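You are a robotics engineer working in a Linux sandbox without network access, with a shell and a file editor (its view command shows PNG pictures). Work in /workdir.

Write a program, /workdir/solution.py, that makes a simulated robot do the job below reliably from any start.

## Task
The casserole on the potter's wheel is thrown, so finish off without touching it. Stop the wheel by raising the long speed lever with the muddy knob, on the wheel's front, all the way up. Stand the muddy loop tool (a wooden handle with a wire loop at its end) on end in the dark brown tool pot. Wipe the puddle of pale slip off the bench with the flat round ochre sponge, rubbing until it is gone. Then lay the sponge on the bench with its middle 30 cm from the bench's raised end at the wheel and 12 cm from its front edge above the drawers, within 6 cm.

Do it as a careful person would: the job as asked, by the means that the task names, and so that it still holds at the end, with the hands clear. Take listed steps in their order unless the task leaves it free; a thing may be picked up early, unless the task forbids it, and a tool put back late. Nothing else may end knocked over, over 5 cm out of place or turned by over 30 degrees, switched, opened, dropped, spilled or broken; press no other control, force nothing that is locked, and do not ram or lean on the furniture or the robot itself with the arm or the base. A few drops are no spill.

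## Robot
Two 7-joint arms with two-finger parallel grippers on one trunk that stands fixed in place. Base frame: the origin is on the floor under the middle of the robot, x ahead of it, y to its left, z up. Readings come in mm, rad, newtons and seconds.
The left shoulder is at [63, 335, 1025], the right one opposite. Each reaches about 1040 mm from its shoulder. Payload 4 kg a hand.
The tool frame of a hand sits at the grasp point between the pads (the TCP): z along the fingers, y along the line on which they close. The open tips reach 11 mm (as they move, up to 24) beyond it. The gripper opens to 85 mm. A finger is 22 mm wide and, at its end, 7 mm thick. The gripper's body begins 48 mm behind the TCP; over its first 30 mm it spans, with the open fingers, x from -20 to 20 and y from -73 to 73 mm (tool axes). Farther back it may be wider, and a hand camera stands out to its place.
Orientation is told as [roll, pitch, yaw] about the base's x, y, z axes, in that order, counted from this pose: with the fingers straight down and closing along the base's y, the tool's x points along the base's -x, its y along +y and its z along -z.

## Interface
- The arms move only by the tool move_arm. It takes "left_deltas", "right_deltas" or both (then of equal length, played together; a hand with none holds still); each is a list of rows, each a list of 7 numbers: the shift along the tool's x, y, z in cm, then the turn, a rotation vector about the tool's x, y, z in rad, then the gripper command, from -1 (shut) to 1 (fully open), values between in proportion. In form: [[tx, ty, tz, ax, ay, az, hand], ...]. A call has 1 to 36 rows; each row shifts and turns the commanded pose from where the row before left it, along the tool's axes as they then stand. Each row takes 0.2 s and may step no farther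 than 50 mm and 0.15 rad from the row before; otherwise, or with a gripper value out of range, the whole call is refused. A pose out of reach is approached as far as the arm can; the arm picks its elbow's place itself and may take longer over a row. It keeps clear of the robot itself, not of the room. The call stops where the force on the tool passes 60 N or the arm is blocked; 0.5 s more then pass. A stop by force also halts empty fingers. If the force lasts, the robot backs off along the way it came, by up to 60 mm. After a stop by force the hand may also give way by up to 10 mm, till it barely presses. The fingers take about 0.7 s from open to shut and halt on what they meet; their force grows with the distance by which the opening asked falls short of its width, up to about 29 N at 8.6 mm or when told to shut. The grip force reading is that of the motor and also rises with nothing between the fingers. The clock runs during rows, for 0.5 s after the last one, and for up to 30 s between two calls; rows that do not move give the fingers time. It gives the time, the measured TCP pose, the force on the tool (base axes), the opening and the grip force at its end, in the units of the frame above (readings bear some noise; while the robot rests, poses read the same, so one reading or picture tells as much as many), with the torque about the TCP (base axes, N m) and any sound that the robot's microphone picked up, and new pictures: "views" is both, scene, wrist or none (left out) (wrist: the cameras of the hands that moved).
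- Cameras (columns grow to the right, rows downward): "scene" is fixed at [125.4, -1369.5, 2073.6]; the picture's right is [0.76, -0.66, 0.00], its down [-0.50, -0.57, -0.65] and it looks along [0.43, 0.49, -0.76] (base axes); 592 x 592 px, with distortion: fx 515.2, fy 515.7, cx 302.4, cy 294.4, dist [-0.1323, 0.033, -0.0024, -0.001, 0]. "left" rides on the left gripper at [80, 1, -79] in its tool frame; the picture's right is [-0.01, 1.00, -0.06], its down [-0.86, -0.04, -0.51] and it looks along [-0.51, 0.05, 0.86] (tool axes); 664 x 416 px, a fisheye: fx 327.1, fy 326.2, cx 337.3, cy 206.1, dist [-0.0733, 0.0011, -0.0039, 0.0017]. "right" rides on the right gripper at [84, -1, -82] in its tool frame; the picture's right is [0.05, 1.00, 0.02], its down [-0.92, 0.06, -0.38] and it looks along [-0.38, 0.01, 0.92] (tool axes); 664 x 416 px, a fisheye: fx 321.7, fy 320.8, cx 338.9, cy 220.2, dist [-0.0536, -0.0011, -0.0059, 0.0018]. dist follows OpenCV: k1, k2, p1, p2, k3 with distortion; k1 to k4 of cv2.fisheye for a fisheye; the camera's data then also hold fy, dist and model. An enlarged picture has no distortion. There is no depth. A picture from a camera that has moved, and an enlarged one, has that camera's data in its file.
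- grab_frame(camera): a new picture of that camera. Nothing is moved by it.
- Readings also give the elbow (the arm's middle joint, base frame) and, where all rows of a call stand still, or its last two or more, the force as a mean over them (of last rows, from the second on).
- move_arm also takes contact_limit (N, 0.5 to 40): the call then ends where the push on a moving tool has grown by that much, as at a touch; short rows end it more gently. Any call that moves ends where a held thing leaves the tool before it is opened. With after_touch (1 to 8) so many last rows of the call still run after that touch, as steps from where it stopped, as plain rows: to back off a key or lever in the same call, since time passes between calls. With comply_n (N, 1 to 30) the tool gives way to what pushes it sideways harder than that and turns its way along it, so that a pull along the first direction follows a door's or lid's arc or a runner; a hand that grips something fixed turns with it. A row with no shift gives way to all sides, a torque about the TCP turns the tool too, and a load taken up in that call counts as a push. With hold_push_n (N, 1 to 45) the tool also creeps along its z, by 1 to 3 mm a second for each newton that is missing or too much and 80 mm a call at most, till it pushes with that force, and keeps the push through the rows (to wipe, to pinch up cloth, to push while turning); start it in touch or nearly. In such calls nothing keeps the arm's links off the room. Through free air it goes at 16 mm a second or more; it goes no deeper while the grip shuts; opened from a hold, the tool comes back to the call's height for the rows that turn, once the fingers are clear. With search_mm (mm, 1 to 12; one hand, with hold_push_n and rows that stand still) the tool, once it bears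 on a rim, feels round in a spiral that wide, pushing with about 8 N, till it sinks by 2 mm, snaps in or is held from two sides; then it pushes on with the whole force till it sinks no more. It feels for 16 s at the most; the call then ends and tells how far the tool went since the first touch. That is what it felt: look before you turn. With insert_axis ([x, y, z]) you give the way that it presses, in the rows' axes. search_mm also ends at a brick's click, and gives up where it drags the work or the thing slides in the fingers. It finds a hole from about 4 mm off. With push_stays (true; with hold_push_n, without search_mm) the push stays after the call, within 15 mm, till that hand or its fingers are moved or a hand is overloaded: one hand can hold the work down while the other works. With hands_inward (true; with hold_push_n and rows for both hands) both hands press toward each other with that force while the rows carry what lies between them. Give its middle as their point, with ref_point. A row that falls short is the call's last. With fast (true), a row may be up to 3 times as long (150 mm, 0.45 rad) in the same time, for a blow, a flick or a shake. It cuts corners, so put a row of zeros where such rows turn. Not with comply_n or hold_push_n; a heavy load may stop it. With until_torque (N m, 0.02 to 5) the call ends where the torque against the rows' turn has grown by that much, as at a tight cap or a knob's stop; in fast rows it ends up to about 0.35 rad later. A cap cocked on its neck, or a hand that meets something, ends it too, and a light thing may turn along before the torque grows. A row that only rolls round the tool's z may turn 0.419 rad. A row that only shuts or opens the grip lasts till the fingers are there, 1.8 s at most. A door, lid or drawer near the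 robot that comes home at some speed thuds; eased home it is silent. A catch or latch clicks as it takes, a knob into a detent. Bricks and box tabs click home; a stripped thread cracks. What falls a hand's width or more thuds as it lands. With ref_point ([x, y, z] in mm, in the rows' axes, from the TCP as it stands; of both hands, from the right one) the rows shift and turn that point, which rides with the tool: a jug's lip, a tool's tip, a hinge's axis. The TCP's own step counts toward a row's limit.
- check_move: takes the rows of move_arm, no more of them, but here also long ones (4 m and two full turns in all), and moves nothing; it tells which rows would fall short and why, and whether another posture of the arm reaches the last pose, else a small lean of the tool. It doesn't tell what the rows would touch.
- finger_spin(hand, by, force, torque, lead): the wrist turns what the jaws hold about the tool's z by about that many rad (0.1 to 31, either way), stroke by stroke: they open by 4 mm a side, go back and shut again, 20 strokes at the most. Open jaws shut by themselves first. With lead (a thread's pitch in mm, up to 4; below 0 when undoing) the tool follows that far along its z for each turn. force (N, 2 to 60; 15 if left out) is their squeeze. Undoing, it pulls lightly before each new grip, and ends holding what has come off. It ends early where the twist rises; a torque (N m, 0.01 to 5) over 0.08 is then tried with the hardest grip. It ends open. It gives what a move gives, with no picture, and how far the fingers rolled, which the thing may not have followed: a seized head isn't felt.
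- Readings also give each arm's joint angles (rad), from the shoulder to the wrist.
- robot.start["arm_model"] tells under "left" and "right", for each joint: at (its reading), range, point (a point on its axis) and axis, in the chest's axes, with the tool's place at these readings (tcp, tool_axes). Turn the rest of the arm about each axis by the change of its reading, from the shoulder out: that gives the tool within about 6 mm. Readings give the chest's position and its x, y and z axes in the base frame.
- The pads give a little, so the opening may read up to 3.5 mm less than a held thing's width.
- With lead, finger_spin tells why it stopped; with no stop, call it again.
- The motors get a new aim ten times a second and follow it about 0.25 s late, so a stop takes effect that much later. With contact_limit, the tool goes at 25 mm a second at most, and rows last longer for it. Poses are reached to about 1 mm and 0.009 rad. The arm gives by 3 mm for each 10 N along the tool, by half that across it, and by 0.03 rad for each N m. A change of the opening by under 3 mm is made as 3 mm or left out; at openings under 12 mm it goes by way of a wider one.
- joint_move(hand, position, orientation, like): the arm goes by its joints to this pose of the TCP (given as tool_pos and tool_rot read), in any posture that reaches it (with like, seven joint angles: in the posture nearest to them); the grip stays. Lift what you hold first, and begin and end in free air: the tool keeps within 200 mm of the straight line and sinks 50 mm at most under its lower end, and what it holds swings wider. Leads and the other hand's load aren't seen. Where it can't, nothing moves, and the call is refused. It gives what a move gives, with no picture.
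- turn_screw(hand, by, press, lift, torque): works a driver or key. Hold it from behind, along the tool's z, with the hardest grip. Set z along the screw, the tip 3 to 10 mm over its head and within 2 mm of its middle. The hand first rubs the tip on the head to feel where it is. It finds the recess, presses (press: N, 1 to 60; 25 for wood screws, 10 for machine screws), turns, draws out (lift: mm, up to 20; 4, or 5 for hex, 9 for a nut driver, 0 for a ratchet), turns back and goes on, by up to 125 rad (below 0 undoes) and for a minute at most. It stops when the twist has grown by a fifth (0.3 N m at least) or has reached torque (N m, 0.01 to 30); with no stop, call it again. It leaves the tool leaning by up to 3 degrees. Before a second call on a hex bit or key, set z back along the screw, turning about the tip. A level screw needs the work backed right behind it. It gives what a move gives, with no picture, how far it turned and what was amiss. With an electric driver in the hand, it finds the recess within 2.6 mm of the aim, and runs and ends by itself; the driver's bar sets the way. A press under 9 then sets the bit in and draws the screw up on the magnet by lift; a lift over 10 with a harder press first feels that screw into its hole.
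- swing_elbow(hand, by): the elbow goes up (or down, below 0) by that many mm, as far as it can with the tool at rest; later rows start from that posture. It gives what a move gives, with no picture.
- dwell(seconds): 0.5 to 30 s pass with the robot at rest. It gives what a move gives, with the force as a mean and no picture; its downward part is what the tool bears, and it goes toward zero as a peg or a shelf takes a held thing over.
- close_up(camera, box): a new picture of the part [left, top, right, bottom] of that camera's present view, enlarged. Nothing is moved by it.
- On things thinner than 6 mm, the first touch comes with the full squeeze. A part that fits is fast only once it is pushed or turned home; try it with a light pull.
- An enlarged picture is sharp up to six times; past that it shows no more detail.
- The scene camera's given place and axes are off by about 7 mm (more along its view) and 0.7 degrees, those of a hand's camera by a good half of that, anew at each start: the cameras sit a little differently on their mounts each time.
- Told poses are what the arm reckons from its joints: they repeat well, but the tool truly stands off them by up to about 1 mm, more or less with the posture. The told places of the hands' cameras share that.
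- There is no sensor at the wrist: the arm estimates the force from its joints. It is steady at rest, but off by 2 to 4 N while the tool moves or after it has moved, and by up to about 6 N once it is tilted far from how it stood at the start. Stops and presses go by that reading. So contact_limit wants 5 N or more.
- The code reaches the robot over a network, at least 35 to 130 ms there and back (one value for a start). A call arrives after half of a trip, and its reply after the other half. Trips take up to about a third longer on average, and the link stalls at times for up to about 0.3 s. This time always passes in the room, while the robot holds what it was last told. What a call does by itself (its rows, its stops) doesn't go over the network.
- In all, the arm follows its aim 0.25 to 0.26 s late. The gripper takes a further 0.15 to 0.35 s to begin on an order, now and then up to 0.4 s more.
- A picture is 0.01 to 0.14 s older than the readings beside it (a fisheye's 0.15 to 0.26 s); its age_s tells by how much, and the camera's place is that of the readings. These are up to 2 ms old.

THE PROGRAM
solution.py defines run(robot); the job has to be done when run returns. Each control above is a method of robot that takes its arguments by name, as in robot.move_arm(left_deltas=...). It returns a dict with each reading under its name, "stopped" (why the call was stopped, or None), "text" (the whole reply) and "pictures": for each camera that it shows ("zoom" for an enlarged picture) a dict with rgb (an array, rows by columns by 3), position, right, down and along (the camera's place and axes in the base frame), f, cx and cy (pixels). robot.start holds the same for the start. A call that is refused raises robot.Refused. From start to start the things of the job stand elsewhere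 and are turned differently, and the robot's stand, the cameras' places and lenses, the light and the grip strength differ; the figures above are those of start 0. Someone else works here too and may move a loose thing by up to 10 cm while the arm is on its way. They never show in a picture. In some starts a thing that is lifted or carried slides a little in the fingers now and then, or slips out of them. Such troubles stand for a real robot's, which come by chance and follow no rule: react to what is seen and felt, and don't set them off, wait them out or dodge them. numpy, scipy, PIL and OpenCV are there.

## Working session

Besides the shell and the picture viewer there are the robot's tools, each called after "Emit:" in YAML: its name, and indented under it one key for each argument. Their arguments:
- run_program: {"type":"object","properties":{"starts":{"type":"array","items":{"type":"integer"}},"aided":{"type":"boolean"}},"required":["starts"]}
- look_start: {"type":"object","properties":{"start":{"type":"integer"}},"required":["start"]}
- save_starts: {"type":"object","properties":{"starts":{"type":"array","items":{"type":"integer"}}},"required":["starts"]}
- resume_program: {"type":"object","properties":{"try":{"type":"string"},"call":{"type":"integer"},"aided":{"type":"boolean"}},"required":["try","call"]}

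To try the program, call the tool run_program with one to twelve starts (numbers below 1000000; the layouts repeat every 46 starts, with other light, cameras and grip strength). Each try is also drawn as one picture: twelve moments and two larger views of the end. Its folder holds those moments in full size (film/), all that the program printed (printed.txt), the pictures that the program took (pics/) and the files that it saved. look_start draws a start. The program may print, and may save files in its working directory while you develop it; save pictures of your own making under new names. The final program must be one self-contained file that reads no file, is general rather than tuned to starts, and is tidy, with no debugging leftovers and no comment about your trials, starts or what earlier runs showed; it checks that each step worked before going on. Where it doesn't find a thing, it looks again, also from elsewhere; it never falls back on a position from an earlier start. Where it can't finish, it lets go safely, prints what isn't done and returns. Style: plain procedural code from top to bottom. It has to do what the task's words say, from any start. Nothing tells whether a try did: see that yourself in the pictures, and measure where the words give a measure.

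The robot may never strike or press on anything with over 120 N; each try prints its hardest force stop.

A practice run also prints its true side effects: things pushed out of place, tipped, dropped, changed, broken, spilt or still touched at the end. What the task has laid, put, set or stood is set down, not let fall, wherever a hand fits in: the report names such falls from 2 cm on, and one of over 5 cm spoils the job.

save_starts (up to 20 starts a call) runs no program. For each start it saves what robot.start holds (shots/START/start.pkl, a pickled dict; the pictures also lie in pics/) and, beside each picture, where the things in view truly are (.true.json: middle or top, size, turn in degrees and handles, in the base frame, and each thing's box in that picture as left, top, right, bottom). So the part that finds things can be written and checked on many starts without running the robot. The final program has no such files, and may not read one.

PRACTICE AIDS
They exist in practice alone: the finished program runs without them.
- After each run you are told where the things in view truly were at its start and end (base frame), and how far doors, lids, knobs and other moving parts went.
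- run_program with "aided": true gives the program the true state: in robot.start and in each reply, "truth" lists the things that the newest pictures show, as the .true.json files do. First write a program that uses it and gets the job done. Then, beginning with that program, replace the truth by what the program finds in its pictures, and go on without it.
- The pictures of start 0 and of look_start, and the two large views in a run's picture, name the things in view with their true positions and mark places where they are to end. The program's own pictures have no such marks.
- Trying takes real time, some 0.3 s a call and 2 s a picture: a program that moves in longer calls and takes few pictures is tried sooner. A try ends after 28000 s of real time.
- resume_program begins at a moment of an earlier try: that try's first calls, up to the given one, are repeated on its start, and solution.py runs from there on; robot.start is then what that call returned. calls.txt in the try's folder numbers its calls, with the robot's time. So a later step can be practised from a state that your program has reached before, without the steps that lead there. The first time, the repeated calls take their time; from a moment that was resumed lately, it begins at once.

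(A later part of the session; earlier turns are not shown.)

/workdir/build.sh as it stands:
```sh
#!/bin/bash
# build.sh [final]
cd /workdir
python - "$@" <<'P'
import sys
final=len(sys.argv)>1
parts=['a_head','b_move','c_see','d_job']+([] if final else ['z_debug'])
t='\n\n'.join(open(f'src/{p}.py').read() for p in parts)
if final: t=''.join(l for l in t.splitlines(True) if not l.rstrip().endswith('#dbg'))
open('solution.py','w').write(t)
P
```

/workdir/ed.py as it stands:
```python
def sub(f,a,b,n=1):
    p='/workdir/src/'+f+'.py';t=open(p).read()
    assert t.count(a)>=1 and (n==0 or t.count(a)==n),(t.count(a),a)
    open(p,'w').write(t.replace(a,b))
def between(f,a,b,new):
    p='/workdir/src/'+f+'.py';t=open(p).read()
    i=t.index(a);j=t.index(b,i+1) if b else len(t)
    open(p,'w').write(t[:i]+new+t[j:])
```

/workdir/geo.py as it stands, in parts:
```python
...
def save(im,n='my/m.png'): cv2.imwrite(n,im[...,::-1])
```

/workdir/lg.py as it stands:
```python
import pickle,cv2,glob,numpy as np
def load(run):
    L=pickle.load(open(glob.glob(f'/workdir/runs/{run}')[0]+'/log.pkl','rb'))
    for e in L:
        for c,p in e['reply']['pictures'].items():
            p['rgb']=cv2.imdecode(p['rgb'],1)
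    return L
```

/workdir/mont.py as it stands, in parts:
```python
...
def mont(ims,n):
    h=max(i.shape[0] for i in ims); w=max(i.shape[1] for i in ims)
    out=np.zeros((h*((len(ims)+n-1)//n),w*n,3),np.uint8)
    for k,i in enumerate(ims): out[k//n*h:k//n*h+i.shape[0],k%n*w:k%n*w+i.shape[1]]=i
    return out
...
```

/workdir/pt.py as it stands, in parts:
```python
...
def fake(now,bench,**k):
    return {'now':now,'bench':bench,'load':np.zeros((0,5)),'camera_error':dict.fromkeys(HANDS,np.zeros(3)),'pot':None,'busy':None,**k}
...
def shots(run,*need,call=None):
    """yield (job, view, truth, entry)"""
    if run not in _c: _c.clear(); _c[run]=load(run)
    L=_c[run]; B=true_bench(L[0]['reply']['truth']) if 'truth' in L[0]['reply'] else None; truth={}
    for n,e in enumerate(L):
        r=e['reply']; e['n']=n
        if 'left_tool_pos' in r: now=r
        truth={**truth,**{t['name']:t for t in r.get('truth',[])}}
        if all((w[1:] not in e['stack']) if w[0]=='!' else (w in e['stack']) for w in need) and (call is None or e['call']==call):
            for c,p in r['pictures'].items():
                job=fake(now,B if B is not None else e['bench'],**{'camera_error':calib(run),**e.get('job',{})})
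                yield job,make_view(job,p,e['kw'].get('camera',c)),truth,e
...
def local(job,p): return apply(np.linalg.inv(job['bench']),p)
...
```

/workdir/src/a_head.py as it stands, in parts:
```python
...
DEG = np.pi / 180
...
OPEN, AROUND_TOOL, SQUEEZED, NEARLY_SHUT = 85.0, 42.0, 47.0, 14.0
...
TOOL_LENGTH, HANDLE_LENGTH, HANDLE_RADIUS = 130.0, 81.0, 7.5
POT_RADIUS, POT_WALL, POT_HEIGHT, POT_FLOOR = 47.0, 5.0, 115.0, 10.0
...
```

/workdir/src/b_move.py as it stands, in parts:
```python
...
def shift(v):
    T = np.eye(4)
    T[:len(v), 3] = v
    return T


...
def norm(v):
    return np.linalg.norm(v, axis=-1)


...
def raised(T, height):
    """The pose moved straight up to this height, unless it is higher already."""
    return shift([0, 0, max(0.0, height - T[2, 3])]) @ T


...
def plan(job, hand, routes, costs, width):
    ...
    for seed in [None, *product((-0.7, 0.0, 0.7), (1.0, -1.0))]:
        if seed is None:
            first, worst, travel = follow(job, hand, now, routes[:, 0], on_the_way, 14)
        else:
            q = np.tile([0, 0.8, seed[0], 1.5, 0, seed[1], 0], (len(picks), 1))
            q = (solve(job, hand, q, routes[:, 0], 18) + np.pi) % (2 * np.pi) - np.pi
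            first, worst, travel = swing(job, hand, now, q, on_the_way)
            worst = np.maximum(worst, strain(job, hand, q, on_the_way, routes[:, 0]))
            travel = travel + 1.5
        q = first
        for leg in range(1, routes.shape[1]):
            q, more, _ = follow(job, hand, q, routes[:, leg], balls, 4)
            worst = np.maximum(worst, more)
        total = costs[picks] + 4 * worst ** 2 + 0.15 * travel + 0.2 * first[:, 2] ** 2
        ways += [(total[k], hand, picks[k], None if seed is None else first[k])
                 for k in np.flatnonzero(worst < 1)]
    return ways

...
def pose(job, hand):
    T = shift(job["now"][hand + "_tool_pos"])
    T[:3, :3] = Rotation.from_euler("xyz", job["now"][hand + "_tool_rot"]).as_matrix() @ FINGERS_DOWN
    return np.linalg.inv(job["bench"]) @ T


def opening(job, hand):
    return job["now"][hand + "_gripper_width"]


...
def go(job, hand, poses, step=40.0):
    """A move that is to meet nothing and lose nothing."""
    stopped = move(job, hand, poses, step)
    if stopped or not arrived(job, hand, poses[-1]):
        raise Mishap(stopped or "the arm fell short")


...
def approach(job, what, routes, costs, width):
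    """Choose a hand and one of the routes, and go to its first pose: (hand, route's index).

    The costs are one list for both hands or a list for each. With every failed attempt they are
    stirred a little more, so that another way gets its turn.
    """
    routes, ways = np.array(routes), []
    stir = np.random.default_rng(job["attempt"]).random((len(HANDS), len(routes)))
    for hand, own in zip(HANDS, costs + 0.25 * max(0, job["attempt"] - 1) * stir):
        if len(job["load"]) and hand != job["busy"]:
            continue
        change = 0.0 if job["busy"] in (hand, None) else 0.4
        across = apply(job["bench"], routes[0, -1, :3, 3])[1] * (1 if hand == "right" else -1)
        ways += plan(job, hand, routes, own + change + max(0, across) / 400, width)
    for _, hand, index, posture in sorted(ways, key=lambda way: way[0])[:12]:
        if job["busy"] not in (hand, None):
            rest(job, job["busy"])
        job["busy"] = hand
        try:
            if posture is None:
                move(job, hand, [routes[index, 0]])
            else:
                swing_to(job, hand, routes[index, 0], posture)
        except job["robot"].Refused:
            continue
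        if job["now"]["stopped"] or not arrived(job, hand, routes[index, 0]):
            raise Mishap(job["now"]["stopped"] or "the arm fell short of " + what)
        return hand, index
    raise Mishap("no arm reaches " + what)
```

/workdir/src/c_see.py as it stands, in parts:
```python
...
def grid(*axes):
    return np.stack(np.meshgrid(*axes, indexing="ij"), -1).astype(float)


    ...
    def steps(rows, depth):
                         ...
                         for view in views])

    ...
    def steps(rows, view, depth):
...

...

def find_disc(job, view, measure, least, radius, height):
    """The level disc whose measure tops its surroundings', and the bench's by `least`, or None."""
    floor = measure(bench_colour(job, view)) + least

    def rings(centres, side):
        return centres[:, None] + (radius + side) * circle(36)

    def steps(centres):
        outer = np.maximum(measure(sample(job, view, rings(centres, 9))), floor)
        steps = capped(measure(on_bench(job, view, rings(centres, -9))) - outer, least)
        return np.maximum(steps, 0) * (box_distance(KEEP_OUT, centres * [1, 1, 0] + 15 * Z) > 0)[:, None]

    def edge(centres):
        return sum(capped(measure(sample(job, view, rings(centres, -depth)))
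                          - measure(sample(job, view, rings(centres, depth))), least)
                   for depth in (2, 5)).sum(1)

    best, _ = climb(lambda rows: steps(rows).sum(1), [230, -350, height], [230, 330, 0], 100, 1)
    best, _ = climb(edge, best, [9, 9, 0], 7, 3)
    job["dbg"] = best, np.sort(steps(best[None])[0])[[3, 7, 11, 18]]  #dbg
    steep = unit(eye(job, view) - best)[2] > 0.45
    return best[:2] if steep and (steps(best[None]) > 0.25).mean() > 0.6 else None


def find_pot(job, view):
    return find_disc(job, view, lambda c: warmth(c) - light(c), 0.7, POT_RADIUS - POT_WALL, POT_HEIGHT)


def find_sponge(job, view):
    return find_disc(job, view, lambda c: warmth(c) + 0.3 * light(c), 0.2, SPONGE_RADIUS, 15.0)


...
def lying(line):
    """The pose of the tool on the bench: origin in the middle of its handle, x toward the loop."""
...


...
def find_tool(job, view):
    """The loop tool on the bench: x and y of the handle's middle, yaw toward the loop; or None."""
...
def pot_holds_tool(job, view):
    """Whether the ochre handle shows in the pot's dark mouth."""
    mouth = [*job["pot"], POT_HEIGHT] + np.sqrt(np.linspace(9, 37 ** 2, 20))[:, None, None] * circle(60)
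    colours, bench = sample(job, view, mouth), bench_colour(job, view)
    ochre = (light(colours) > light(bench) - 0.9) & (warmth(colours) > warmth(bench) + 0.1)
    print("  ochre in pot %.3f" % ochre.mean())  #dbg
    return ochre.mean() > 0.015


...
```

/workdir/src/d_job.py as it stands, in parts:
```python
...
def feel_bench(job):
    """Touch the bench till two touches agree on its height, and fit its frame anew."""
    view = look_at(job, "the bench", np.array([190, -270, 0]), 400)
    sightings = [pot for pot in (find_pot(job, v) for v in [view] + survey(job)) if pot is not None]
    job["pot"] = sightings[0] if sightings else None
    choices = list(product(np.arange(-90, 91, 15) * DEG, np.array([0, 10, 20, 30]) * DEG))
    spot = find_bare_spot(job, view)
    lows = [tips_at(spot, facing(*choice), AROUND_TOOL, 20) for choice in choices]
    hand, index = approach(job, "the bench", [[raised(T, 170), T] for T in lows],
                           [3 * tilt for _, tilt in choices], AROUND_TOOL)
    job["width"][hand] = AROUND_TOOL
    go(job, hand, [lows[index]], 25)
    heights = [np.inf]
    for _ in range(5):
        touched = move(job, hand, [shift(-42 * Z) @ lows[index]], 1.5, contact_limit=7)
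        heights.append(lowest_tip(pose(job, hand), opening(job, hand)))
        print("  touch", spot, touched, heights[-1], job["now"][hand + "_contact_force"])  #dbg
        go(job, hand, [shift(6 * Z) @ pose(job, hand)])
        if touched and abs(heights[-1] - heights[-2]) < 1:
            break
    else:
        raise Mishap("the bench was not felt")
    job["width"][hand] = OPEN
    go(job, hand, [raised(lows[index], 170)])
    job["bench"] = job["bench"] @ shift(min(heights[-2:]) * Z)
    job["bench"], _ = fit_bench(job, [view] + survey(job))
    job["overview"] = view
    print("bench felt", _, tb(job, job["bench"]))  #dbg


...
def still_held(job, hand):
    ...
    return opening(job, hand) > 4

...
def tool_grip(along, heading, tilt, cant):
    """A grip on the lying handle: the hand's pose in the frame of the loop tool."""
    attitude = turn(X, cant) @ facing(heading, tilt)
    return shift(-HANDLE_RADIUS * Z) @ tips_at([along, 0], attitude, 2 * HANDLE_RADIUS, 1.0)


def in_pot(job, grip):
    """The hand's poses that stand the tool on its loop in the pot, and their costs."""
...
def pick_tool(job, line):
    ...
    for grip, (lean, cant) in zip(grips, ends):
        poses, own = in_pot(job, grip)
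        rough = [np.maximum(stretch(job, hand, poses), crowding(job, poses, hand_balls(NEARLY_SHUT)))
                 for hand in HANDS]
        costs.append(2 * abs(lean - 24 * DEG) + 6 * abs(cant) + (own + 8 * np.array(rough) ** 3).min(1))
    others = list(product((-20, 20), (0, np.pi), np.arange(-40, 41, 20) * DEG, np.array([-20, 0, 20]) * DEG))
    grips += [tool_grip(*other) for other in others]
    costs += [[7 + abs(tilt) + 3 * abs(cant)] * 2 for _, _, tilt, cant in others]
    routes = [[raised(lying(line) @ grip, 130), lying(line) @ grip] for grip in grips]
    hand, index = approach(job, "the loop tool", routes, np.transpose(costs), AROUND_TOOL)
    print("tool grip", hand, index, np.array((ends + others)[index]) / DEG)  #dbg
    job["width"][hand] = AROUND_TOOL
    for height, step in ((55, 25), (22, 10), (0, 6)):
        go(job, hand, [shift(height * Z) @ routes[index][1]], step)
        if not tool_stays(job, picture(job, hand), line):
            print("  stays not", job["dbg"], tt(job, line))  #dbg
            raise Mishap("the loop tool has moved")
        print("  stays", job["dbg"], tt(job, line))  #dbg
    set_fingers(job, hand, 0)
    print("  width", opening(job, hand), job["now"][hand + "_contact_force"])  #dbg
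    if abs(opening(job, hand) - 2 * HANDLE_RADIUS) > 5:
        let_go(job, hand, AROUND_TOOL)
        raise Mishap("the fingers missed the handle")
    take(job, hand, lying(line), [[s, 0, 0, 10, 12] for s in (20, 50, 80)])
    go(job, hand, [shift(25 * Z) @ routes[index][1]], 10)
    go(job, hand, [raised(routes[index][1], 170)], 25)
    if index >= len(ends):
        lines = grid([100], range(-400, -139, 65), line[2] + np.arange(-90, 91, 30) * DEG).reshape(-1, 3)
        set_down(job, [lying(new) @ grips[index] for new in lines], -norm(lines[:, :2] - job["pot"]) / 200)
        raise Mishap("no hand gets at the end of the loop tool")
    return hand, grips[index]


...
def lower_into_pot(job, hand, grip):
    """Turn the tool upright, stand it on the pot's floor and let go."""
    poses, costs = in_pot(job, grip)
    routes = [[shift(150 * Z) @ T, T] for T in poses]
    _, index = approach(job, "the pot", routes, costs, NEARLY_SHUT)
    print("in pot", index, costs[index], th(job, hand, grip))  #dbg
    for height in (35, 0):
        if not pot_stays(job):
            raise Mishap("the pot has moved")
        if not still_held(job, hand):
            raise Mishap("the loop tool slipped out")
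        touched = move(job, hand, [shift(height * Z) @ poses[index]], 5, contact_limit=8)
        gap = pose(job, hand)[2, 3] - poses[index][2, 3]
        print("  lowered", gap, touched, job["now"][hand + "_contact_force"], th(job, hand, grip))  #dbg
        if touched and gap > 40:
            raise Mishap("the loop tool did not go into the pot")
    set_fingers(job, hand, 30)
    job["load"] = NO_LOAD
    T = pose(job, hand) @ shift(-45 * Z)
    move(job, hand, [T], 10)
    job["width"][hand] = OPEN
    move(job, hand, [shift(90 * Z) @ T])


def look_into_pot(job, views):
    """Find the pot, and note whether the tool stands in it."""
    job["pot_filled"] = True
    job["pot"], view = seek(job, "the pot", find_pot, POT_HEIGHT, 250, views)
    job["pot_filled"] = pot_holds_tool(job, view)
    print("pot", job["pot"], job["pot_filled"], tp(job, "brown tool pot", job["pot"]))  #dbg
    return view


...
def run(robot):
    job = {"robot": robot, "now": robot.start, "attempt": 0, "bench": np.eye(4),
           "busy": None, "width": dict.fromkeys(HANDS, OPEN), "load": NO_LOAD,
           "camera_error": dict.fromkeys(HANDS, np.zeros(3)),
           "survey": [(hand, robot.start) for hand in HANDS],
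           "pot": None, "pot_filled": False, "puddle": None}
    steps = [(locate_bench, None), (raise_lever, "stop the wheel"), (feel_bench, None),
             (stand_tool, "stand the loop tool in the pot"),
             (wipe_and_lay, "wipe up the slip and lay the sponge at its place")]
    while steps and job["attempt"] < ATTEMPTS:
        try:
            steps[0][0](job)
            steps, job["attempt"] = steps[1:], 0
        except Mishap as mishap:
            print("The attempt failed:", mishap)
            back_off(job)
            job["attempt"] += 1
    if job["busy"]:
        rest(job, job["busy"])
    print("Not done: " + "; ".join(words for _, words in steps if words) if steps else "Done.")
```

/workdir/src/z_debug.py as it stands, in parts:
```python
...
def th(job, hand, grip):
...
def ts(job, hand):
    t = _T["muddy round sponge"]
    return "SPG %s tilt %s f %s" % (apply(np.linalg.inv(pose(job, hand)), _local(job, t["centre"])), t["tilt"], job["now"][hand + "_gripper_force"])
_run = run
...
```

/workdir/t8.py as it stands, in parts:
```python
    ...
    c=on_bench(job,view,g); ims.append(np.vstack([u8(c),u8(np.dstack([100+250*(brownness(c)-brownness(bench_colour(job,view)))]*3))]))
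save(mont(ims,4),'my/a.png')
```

```bash
cd /workdir && cat > o.sh <<'E'
#!/bin/bash
# o.sh run [grep]
for d in runs/$1; do echo "== $d"; grep -v "the force on the tool changed by as much as was asked; the commanded pose now lies on the row's line, as far along as the tool got$" $d/out.txt | sed -E "s/: the force on the tool changed.*tool got//; s/; the commanded pose.*one//; s/np.float64//g; s/array//g; s/([0-9]\.[0-9]{2})[0-9]+/\1/g; s/ +/ /g; s/\[ /[/g" | grep -E "${2:-.}" | cut -c1-${3:-150}; done
E
chmod +x o.sh; ./o.sh 011_start30; ./o.sh 011_start17 | head -42
```

```text
== runs/011_start30
bench 1.0 ERR [-3.9 -2.3 8. 0.3]
lever left [25. 10.] [244.4 142.5 -189.3] 12.27 ERR [2. -0.5 -0.3] now 20.0
 push stopped in row 15 (left hand) [-1.9, 0.0, -1.0]
 lever after 31.92 ERR [2. -0.5 -0.3] now 0.0
 touch [60. -340.] stopped in row 22 (right hand) -7.40 [1.0, 0.7, 1.7]
 touch [60. -340.] stopped in row 7 (right hand) -7.50 [0.1, 1.9, 2.0]
bench felt 1.0 ERR [-1.5 0.6 0.5 0.3]
 seek the pot [257.5 -318.3 115. ] right [261.5 -322. 115. ] (([261.5, -322. , 115. ]), ([0.6, 0.6, 0.6, 0.7], dtype=float32))
 ochre in pot 0.00
pot [261.5 -322. ] False ERR [-1.3 -1. ]
 scene pot [264.2 -328. ] (([264.2, -328. , 115. ]), ([0.4, 0.5, 0.5, 0.5], dtype=float32))
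 seek the loop tool [130 -280 0] right [127.9 -316.8 0. ] 49 170/122
tool [127.9 -316.8 2.2] ERR [-0.6 0.1 0. ] -0.2
 scene pot [264.2 -328. ] (([264.2, -328. , 115. ]), ([0.5, 0.5, 0.5, 0.5], dtype=float32))
tool grip right 10 [8. 0.]
 stays [-76 7 22 52 59 48] ERR [-0.6 0.1 0. ] -0.2
 stays [-61 17 53 47 62 39] ERR [-0.6 0.1 0. ] -0.2
 stays [-64 28 35 23 45 44] ERR [-0.6 0.1 0. ] -0.2
 width 15.2 [-0.4, -0.3, 0.5]
in pot 177 0.12 HELD [-0.2 1. -0.5] tilt 77
 scene pot [264.2 -328. ] (([264.2, -328. , 115. ]), ([0.5, 0.5, 0.5, 0.6], dtype=float32))
 held? 15.2 39.6
 lowered 34.36 None [0.4, 0.0, 1.9] HELD [-0.1 1. -0.4] tilt 77
 scene pot [266.8 -326.7] (([266.8, -326.7, 115. ]), ([0. , 0.2, 0.5, 0.6], dtype=float32))
 held? 15.2 40.0
 lowered 0.66 None [-0.5, 2.0, 2.0] HELD [-1. 0.2 -0.7] tilt 77
 seek the pot [261.5 -322. 115. ] right [262.5 -322.3 115. ] (([262.5, -322.3, 115. ]), ([0.6, 0.6, 0.6, 0.6], dtype=float32))
 ochre in pot 0.07
pot [262.5 -322.3] True ERR [-0.3 -1.3]
 seek the puddle [226.1 -169.9 0. ] right None (([262.5, -322.3, 115. ]), ([0.6, 0.6, 0.6, 0.6], dtype=float32))
 seek the puddle [130 -280 0] right [228. -168.6 0. ] (([262.5, -322.3, 115. ]), ([0.6, 0.6, 0.6, 0.6], dtype=float32))
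 seek the puddle [228. -168.6 0. ] right None (([262.5, -322.3, 115. ]), ([0.6, 0.6, 0.6, 0.6], dtype=float32))
 seek the puddle [250 -160 0] right [228.8 -168.4 0. ] (([262.5, -322.3, 115. ]), ([0.6, 0.6, 0.6, 0.6], dtype=float32))
 seek the sponge [326.9 -81.3 0. ] right [328.9 -83. 0. ] (([328.9, -83. , 15. ]), ([0.6, 0.6, 0.6, 0.6], dtype=float32))
sponge grip right [20. 12.] 0.0 [328.9 -84.7] (([328.9, -84.7, 15. ]), ([0.3, 0.3, 0.4, 0.4], dtype=float32)) ERR [0.2 1.7]
 held? 47.5 4.1
rub 10.0 0.0 10 
 rubbed [0.1, 0.9, 1.2] 
 held? 47.5 4.2
 slip left 192 unseen 0 [[235.0, -108.0], [235.0, -96.0], [239.0, -100.0], [243.0, -104.0]]
rub 0.0 0.0 6 
 rubbed [-1.2, -1.5, -0.3] 
 held? 47.5 4.1
 slip left 0 unseen 0 []
laid [121.1 -299.3] (([121.1, -299.3, 15. ]), ([0.6, 0.7, 0.7, 0.7], dtype=float32)) ERR [-0.7 0.8]
 slip left 0 unseen 0 []
Done.
cpu 29.2 calls 125 sim 225.5
== runs/011_start17
bench 1.0 ERR [-1.1 -2.6 9. -0. ]
lever right [35. 20.] [237.7 146. -188.9] 11.91 ERR [-0.8 0.1 1.1] now 20.0
 push stopped in row 13 (right hand) [-4.4, 2.6, -6.6]
 lever after 31.83 ERR [-0.8 0.1 1.1] now 0.0
 touch [90. -280.] stopped in row 24 (right hand) -8.22 [1.1, -1.3, 1.1]
 touch [90. -280.] stopped in row 8 (right hand) -8.35 [2.0, 0.0, -0.8]
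bench felt 1.0 ERR [-0.2 -0.3 0.6 0.2]
 seek the pot [200.1 -374. 115. ] right [200.8 -379.3 115. ] (([200.8, -379.3, 115. ]), ([0.5, 0.5, 0.6, 0.6], dtype=float32))
 ochre in pot 0.00
pot [200.8 -379.3] False ERR [-1.4 -2.8]
 scene pot [204.8 -389.7] (([204.8, -389.7, 115. ]), ([0.4, 0.4, 0.5, 0.5], dtype=float32))
 seek the loop tool [130 -280 0] right [39.5 -338.3 0. ] 43 107/74
 seek the loop tool [39.5 -338.3 0. ] right [38.8 -339.8 0. ] 51 148/101
tool [38.8 -339.8 5.8] ERR [-1.9 1.5 -0.1] -0.8
 scene pot [204.8 -389.7] (([204.8, -389.7, 115. ]), ([0.4, 0.5, 0.5, 0.5], dtype=float32))
tool grip right 6 [0. -6.]
 stays [0 52 52 71 66 23] ERR [-1.9 1.5 -0.1] -0.8
 stays [0 62 62 71 72 59] ERR [-1.9 1.5 -0.1] -0.8
 stays [0 61 68 66 72 55] ERR [-1.9 1.5 -0.1] -0.8
 width 15.2 [1.9, 0.1, 0.8]
in pot 52 0.87 HELD [-1.1 -0.5 -1.6] tilt 80
 scene pot [205.8 -504. ] (([205.8, -504. , 115. ]), ([0.1, 0.1, 0.2, 0.4], dtype=float32))
The attempt failed: the pot has moved
 held? 15.2 40.0
 seek the pot [200.1 -374. 115. ] right [201.8 -376.7 115. ] (([201.8, -376.7, 115. ]), ([0.5, 0.5, 0.5, 0.6], dtype=float32))
 ochre in pot 0.01
pot [201.8 -376.7] False ERR [-0.4 -0.1]
 scene pot [204.8 -389.7] (([204.8, -389.7, 115. ]), ([0.4, 0.4, 0.5, 0.5], dtype=float32))
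 seek the loop tool [130 -280 0] right [37.3 -341.8 0. ] 45 114/63
 seek the loop tool [37.3 -341.8 0. ] right [37.8 -343.1 0. ] 54 142/96
tool [37.8 -343.1 5.8] ERR [-0.7 1.4 -0.1] -0.1
 scene pot [204.8 -389.7] (([204.8, -389.7, 115. ]), ([0.4, 0.4, 0.5, 0.5], dtype=float32))
tool grip right 6 [0. -6.]
 stays [0 43 53 68 68 2] ERR [-0.7 1.4 -0.1] -0.1
 stays [0 51 66 69 71 18] ERR [-0.7 1.4 -0.1] -0.1
 stays [0 56 68 62 70 23] ERR [-0.7 1.4 -0.1] -0.1
 width 15.2 [1.1, 0.4, -0.8]
 #91 t=154.5 move_arm heard: thud | stopped in row 5 (right hand): the held thing left the tool
The attempt failed: stopped in row 5 (right hand): the held thing left the tool
 held? 0.0 31.9
 seek the pot [200.1 -374. 115. ] right [201.8 -376.7 115. ] (([201.8, -376.7, 115. ]), ([0.5, 0.5, 0.5, 0.6], dtype=float32))
```

```bash
cd /workdir && cat > tr.py <<'E'
from pt import *
import sys
run,a,b=sys.argv[1],int(sys.argv[2]),int(sys.argv[3]); name=sys.argv[4] if len(sys.argv)>4 else 'muddy loop tool'
L=load(run); t=0
for n,e in enumerate(L):
    r=e['reply']
    if 'left_tool_pos' in r: now=r; t=r['time_s']
    if a<=n<=b and e['bench'] is not None:
        job=fake(now,e['bench']); h=e['job'].get('busy') or 'right'; T=pose(job,h)
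        q=[q for q in r.get('truth',[]) if q['name']==name]
        print(n,e['call'][:5],[s for s in e['stack'] if s not in('play','move','go','call')][0],'t%.1f'%t,h[0],T[:3,3].round(),'tilt%.0f hd%.0f'%(np.arccos(-T[2,2])/DEG,np.arctan2(T[0,1],-T[1,1])/DEG),'w',opening(job,h),now[h+'_gripper_force'],'F',now[h+'_contact_force'],*([local(job,q[0]['centre']).round(),q[0].get('tilt')] if q else []),'STOP' if r.get('stopped') else '')
E
python tr.py 011_start17 52 66;python tr.py 011_start17 86 94; cat > pv.py <<'E'
from pt import *
import sys
# pv.py height ncols run:n ...
H,nc=int(sys.argv[1]),int(sys.argv[2]); ims=[]; C={}
for a in sys.argv[3:]:
    run,ns=a.split(':'); L=C.setdefault(run,load(run))
    for n in ns.split(','):
        for c,p in L[int(n)]['reply']['pictures'].items():
            s=H/p['rgb'].shape[0]; im=cv2.resize(p['rgb'],None,fx=s,fy=s,interpolation=cv2.INTER_AREA); cv2.putText(im,run[9:]+' #'+n,(3,15),0,.5,(0,255,255)); ims.append(im)
save(mont(ims,nc),'my/a.png')
E
python - <<'E'
from lg import load
L=load('011_start17'); print([n for n,e in enumerate(L) if e['kw'].get('camera')=='scene'][:5])
E
```

```text
52 grab_ picture t98.9 r [  19. -328.   26.] tilt6 hd151 w 42.4 0.1 F [3.8, 0.4, 0.9] [  59. -349.    7.] 1 
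53 move_ set_fingers t100.5 r [  20. -328.   26.] tilt6 hd151 w 15.2 39.8 F [1.9, 0.1, 0.8] [  59. -352.    8.] 8 
54 move_ pick_tool t101.7 r [  19. -327.   51.] tilt6 hd152 w 15.2 40.2 F [1.9, 0.0, -0.3] [  59. -351.   32.] 8 
55 move_ pick_tool t103.2 r [  19. -326.  170.] tilt6 hd151 w 15.2 40.2 F [2.9, -0.8, -0.9] [  58. -351.  151.] 8 
56 move_ approach t107.8 r [ 202. -380.  279.] tilt76 hd81 w 15.2 39.8 F [-2.2, -1.8, -6.7] [ 202. -371.  228.] 80 
57 close close_up t107.8 r [ 202. -380.  279.] tilt76 hd81 w 15.2 39.8 F [-2.2, -1.8, -6.7] [ 202. -371.  228.] 80 
58 dwell still_held t109.1 r [ 202. -380.  279.] tilt76 hd81 w 15.2 40.0 F [-2.3, -1.8, -6.8] [ 202. -372.  228.] 80 
59 move_ back_off t110.6 r [ 202. -382.  290.] tilt76 hd81 w 15.2 39.6 F [-2.6, -1.3, -4.8] [ 202. -374.  239.] 80 
60 joint swing_to t115.8 r [  20. -328.   71.] tilt6 hd151 w 15.2 40.1 F [1.5, 0.5, -0.8] [  60. -353.   48.] 10 
61 move_ set_down t117.0 r [  20. -327.   32.] tilt6 hd151 w 15.2 39.9 F [1.3, -0.3, 0.4] [  59. -352.    9.] 10 
62 move_ set_down t118.0 r [  20. -328.   27.] tilt6 hd151 w 15.2 40.2 F [2.4, 1.7, 1.8] [  60. -353.    7.] 8 
63 move_ ease_fingers t121.3 r [  20. -328.   25.] tilt6 hd151 w 42.4 0.0 F [2.1, -1.4, -0.7] [  59. -354.    7.] 1 
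64 move_ let_go t123.5 r [  37. -338.   58.] tilt6 hd151 w 42.4 0.0 F [0.6, -1.5, 0.1] [  59. -354.    7.] 1 
65 move_ let_go t124.6 r [  37. -337.  170.] tilt6 hd151 w 42.4 0.1 F [1.7, 0.3, -0.7] [  59. -354.    7.] 1 
66 move_ approach t129.6 r [ 154. -401.  263.] tilt16 hd30 w 85.2 0.0 F [-0.2, -0.7, -0.5] [  59. -354.    7.] 1 
86 move_ pick_tool t149.0 r [  18. -330.   26.] tilt6 hd151 w 42.0 0.0 F [1.5, 0.5, -0.8] [  59. -354.    7.] 1 
87 dwell picture t150.1 r [  18. -330.   26.] tilt6 hd151 w 42.0 0.1 F [1.1, 0.4, -0.8] [  59. -354.    7.] 1 
88 grab_ picture t150.1 r [  18. -330.   26.] tilt6 hd151 w 42.0 0.1 F [1.1, 0.4, -0.8] [  59. -354.    7.] 1 
89 move_ set_fingers t151.7 r [  18. -330.   26.] tilt6 hd151 w 15.2 39.7 F [1.1, 0.4, -0.8] [  59. -354.    7.] 6 
90 move_ pick_tool t152.8 r [  19. -330.   51.] tilt6 hd150 w 15.2 39.9 F [3.3, -0.2, -0.1] [  59. -355.   32.] 6 
91 move_ pick_tool t154.5 r [  17. -330.  170.] tilt6 hd150 w 0.0 32.0 F [4.3, 0.6, -0.6] [ -86. -294. -652.] 98 STOP
92 dwell still_held t155.6 r [  17. -331.  170.] tilt6 hd150 w 0.0 31.9 F [4.2, 0.7, -0.4] [  66. -357. -708.] 46 
93 move_ set_fingers t157.5 r [  17. -330.  170.] tilt6 hd150 w 85.2 0.0 F [4.2, 0.7, -0.5] [  66. -357. -708.] 46 
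94 move_ approach t163.3 r [ 145. -374.  264.] tilt16 hd-0 w 85.2 0.0 F [1.3, 1.4, 0.3] [  66. -357. -708.] 46 
[33, 42, 57, 69, 78]
```

View /workdir/runs/011_start17/film.png

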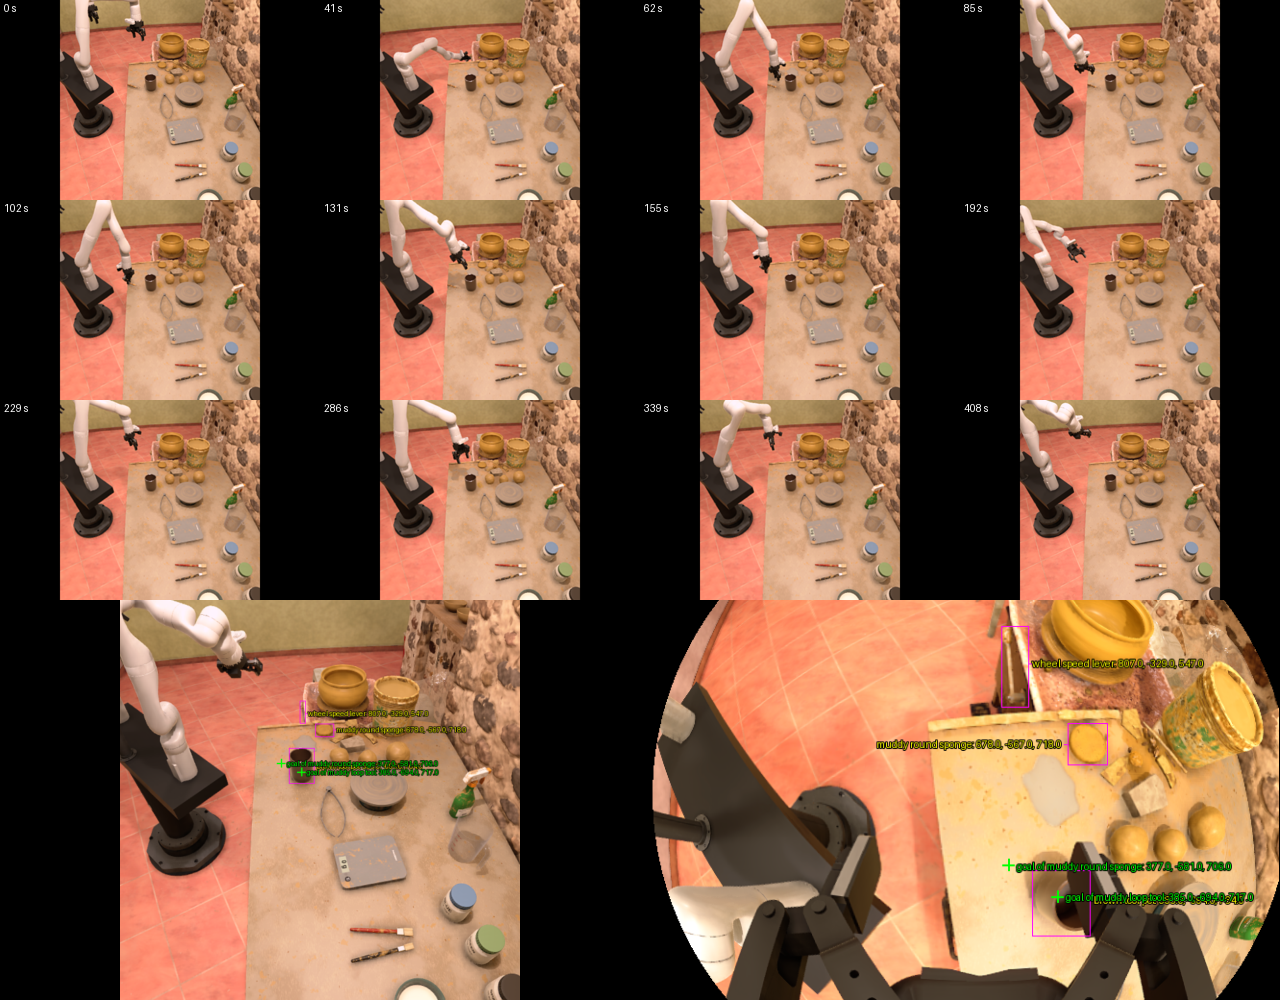

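```bash
cd /workdir && python - <<'E'
from lg import load
L=load('011_start30'); print([n for n,e in enumerate(L) if e['call']=='close_up'])
E
python pv.py 320 4 011_start17:42,57,52,68 011_start30:$(python -c "
from lg import load
L=load('011_start30'); a=[n for n,e in enumerate(L) if e['call']=='close_up']; print(','.join(map(str,a[4:])))")
```

```text
[35, 39, 40, 55, 58, 100, 109, 122]
```

View /workdir/my/a.png

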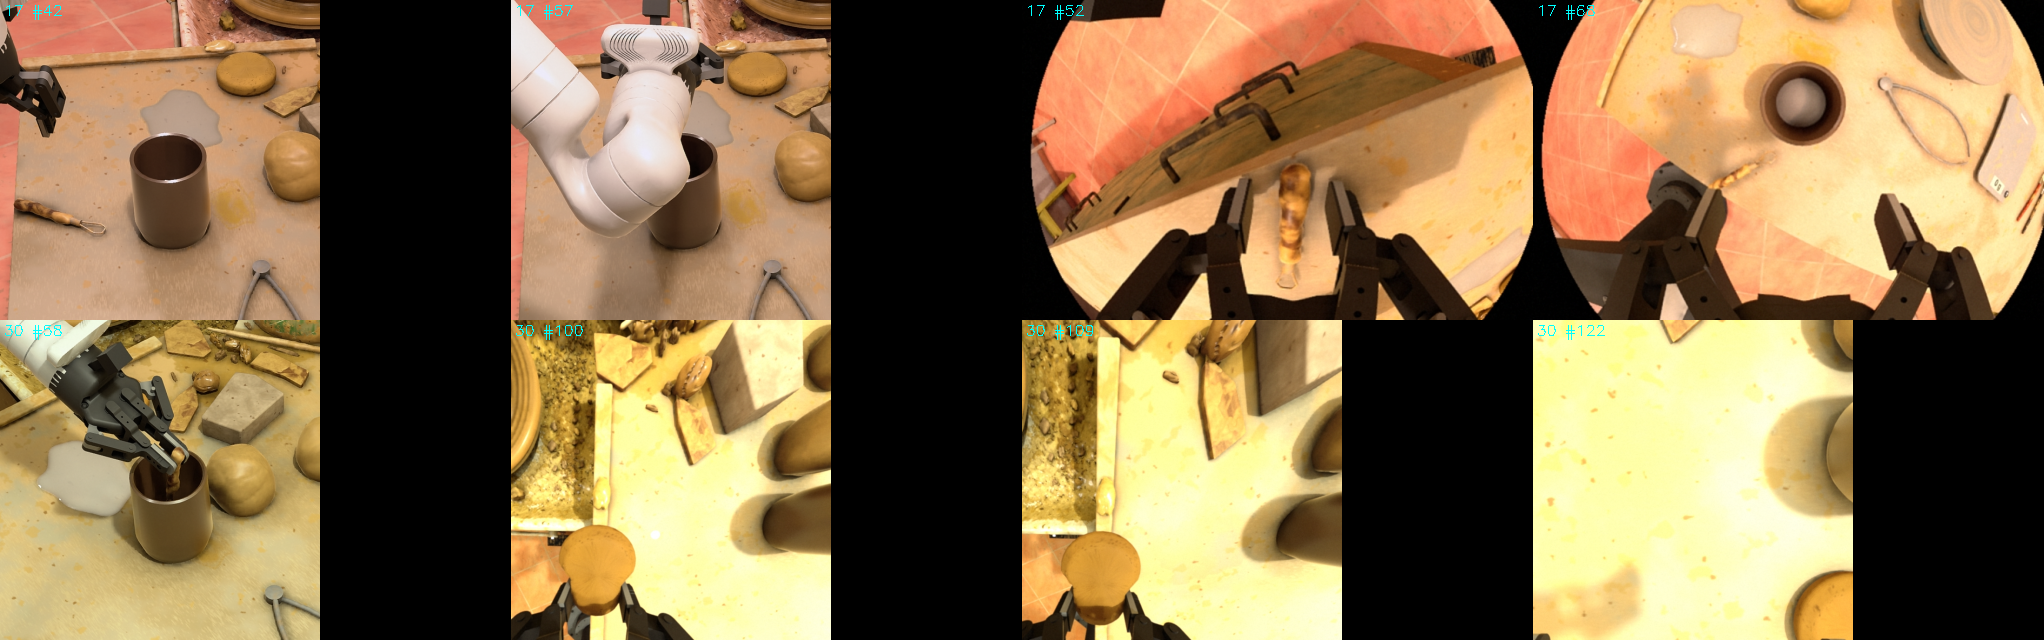

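```bash
cd /workdir && python - <<'E'
from ed import *
sub('c_see','def find_disc(job, view, measure, least, radius, height):','def find_disc(job, view, measure, least, radius, height, share):')
sub('c_see','> 0.25).mean() > 0.6 else None','> 0.25).mean() > share else None')
sub('c_see','POT_RADIUS - POT_WALL, POT_HEIGHT)','POT_RADIUS - POT_WALL, POT_HEIGHT, 0.9)')
sub('c_see','SPONGE_RADIUS, 15.0)','SPONGE_RADIUS, 15.0, 0.6)')
sub('c_see','job["dbg"] = best, np.sort(steps(best[None])[0])[[3, 7, 11, 18]]','job["dbg"] = (100 * np.sort(steps(best[None])[0])[[3, 14]]).astype(int)')
sub('b_move','travel = travel + 1.5\n','''lowest = np.minimum(pose(job, hand)[2, 3], routes[:, 0, 2, 3])
            travel = travel + np.where(lowest < 110, 12.0, 1.5)
''')
sub('d_job','2 * HANDLE_RADIUS, 1.0)','2 * HANDLE_RADIUS, 0.3)')
sub('d_job','''routes = [[raised(lying(line) @ grip, 130), lying(line) @ grip] for grip in grips]''','''routes = [[shift(height * Z) @ lying(line) @ grip for height in (110, 0.5)] for grip in grips]''')
sub('d_job','''    job["width"][hand] = AROUND_TOOL
    for height, step in ((55, 25), (22, 10), (0, 6)):
        go(job, hand, [shift(height * Z) @ routes[index][1]], step)''','''    job["width"][hand], T = AROUND_TOOL, lying(line) @ grips[index]
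    for height, step in ((55, 25), (22, 10), (0, 6)):
        go(job, hand, [shift(height * Z) @ T], step)''')
sub('d_job','''    go(job, hand, [shift(25 * Z) @ routes[index][1]], 10)
    go(job, hand, [raised(routes[index][1], 170)], 25)
''','''    go(job, hand, [shift(15 * Z) @ T], 8)
    inward = grid(range(0, 151, 30), range(-80, 81, 40), [25]).reshape(-1, 3)
    approach(job, "the middle of the bench", [[shift(way) @ T] for way in inward],
             np.maximum(0, 130 - T[0, 3] - inward[:, 0]) / 30 + norm(inward) / 200, NEARLY_SHUT)
''')
between('d_job','    """Turn the tool upright, stand','    for height in (35, 0)','''    """Turn the tool upright low over the bench, stand it on the pot's floor and let go."""
    poses, costs = in_pot(job, grip)
    beside = [(0, 0, 150), *grid([-45, 0], [120, 180, -120], [30]).reshape(-1, 3)]
    routes = [[shift(off) @ T, shift([*off[:2], 150]) @ T, shift(150 * Z) @ T, T]
              for off, T in product(beside, poses)]
    costs = [cost + off[2] / 60 + max(0, 190 - job["pot"][0] - off[0]) / 100
             for off, cost in product(beside, costs)]
    try:
        _, index = approach(job, "the pot", routes, costs, NEARLY_SHUT)
    except Mishap:
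        if not still_held(job, hand):
            raise
        go(job, hand, [raised(pose(job, hand), 170)], 25)
        _, index = approach(job, "the pot", routes, costs, NEARLY_SHUT)
    *carry, standing = routes[index]
    print("in pot", beside[index // len(poses)], index % len(poses), costs[index], th(job, hand, grip))  #dbg
    go(job, hand, carry[1:], 25)
''')
sub('d_job','''shift(height * Z) @ poses[index]], 5, contact_limit=8)
        gap = pose(job, hand)[2, 3] - poses[index][2, 3]''','''shift(height * Z) @ standing], 5, contact_limit=8)
        gap = pose(job, hand)[2, 3] - standing[2, 3]''')
sub('d_job','''    job["pot_filled"] = pot_holds_tool(job, view)''','''    job["pot_filled"] = (pot_holds_tool(job, view) and job["taken_at"] is not None
                         and find_tool(job, view) is None)''')
sub('d_job','"puddle": None}','"puddle": None, "taken_at": None}')
sub('c_see','ochre.mean() > 0.015','ochre.mean() > 0.028')
sub('c_see','print("  ochre in pot %.3f" % ochre.mean())','print("  ochre in pot %d" % (1000 * ochre.mean()))')
sub('z_debug','t["tilt"], job["now"]','t.get("tilt"), job["now"]')
sub('b_move','''        return hand, index
    raise''','''        print("   approach", what, hand, "swing" if posture is not None else "", "%.1f" % _)  #dbg
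        return hand, index
    raise''')
E
./build.sh && python -c "import solution"
```

```text
(no output)
```

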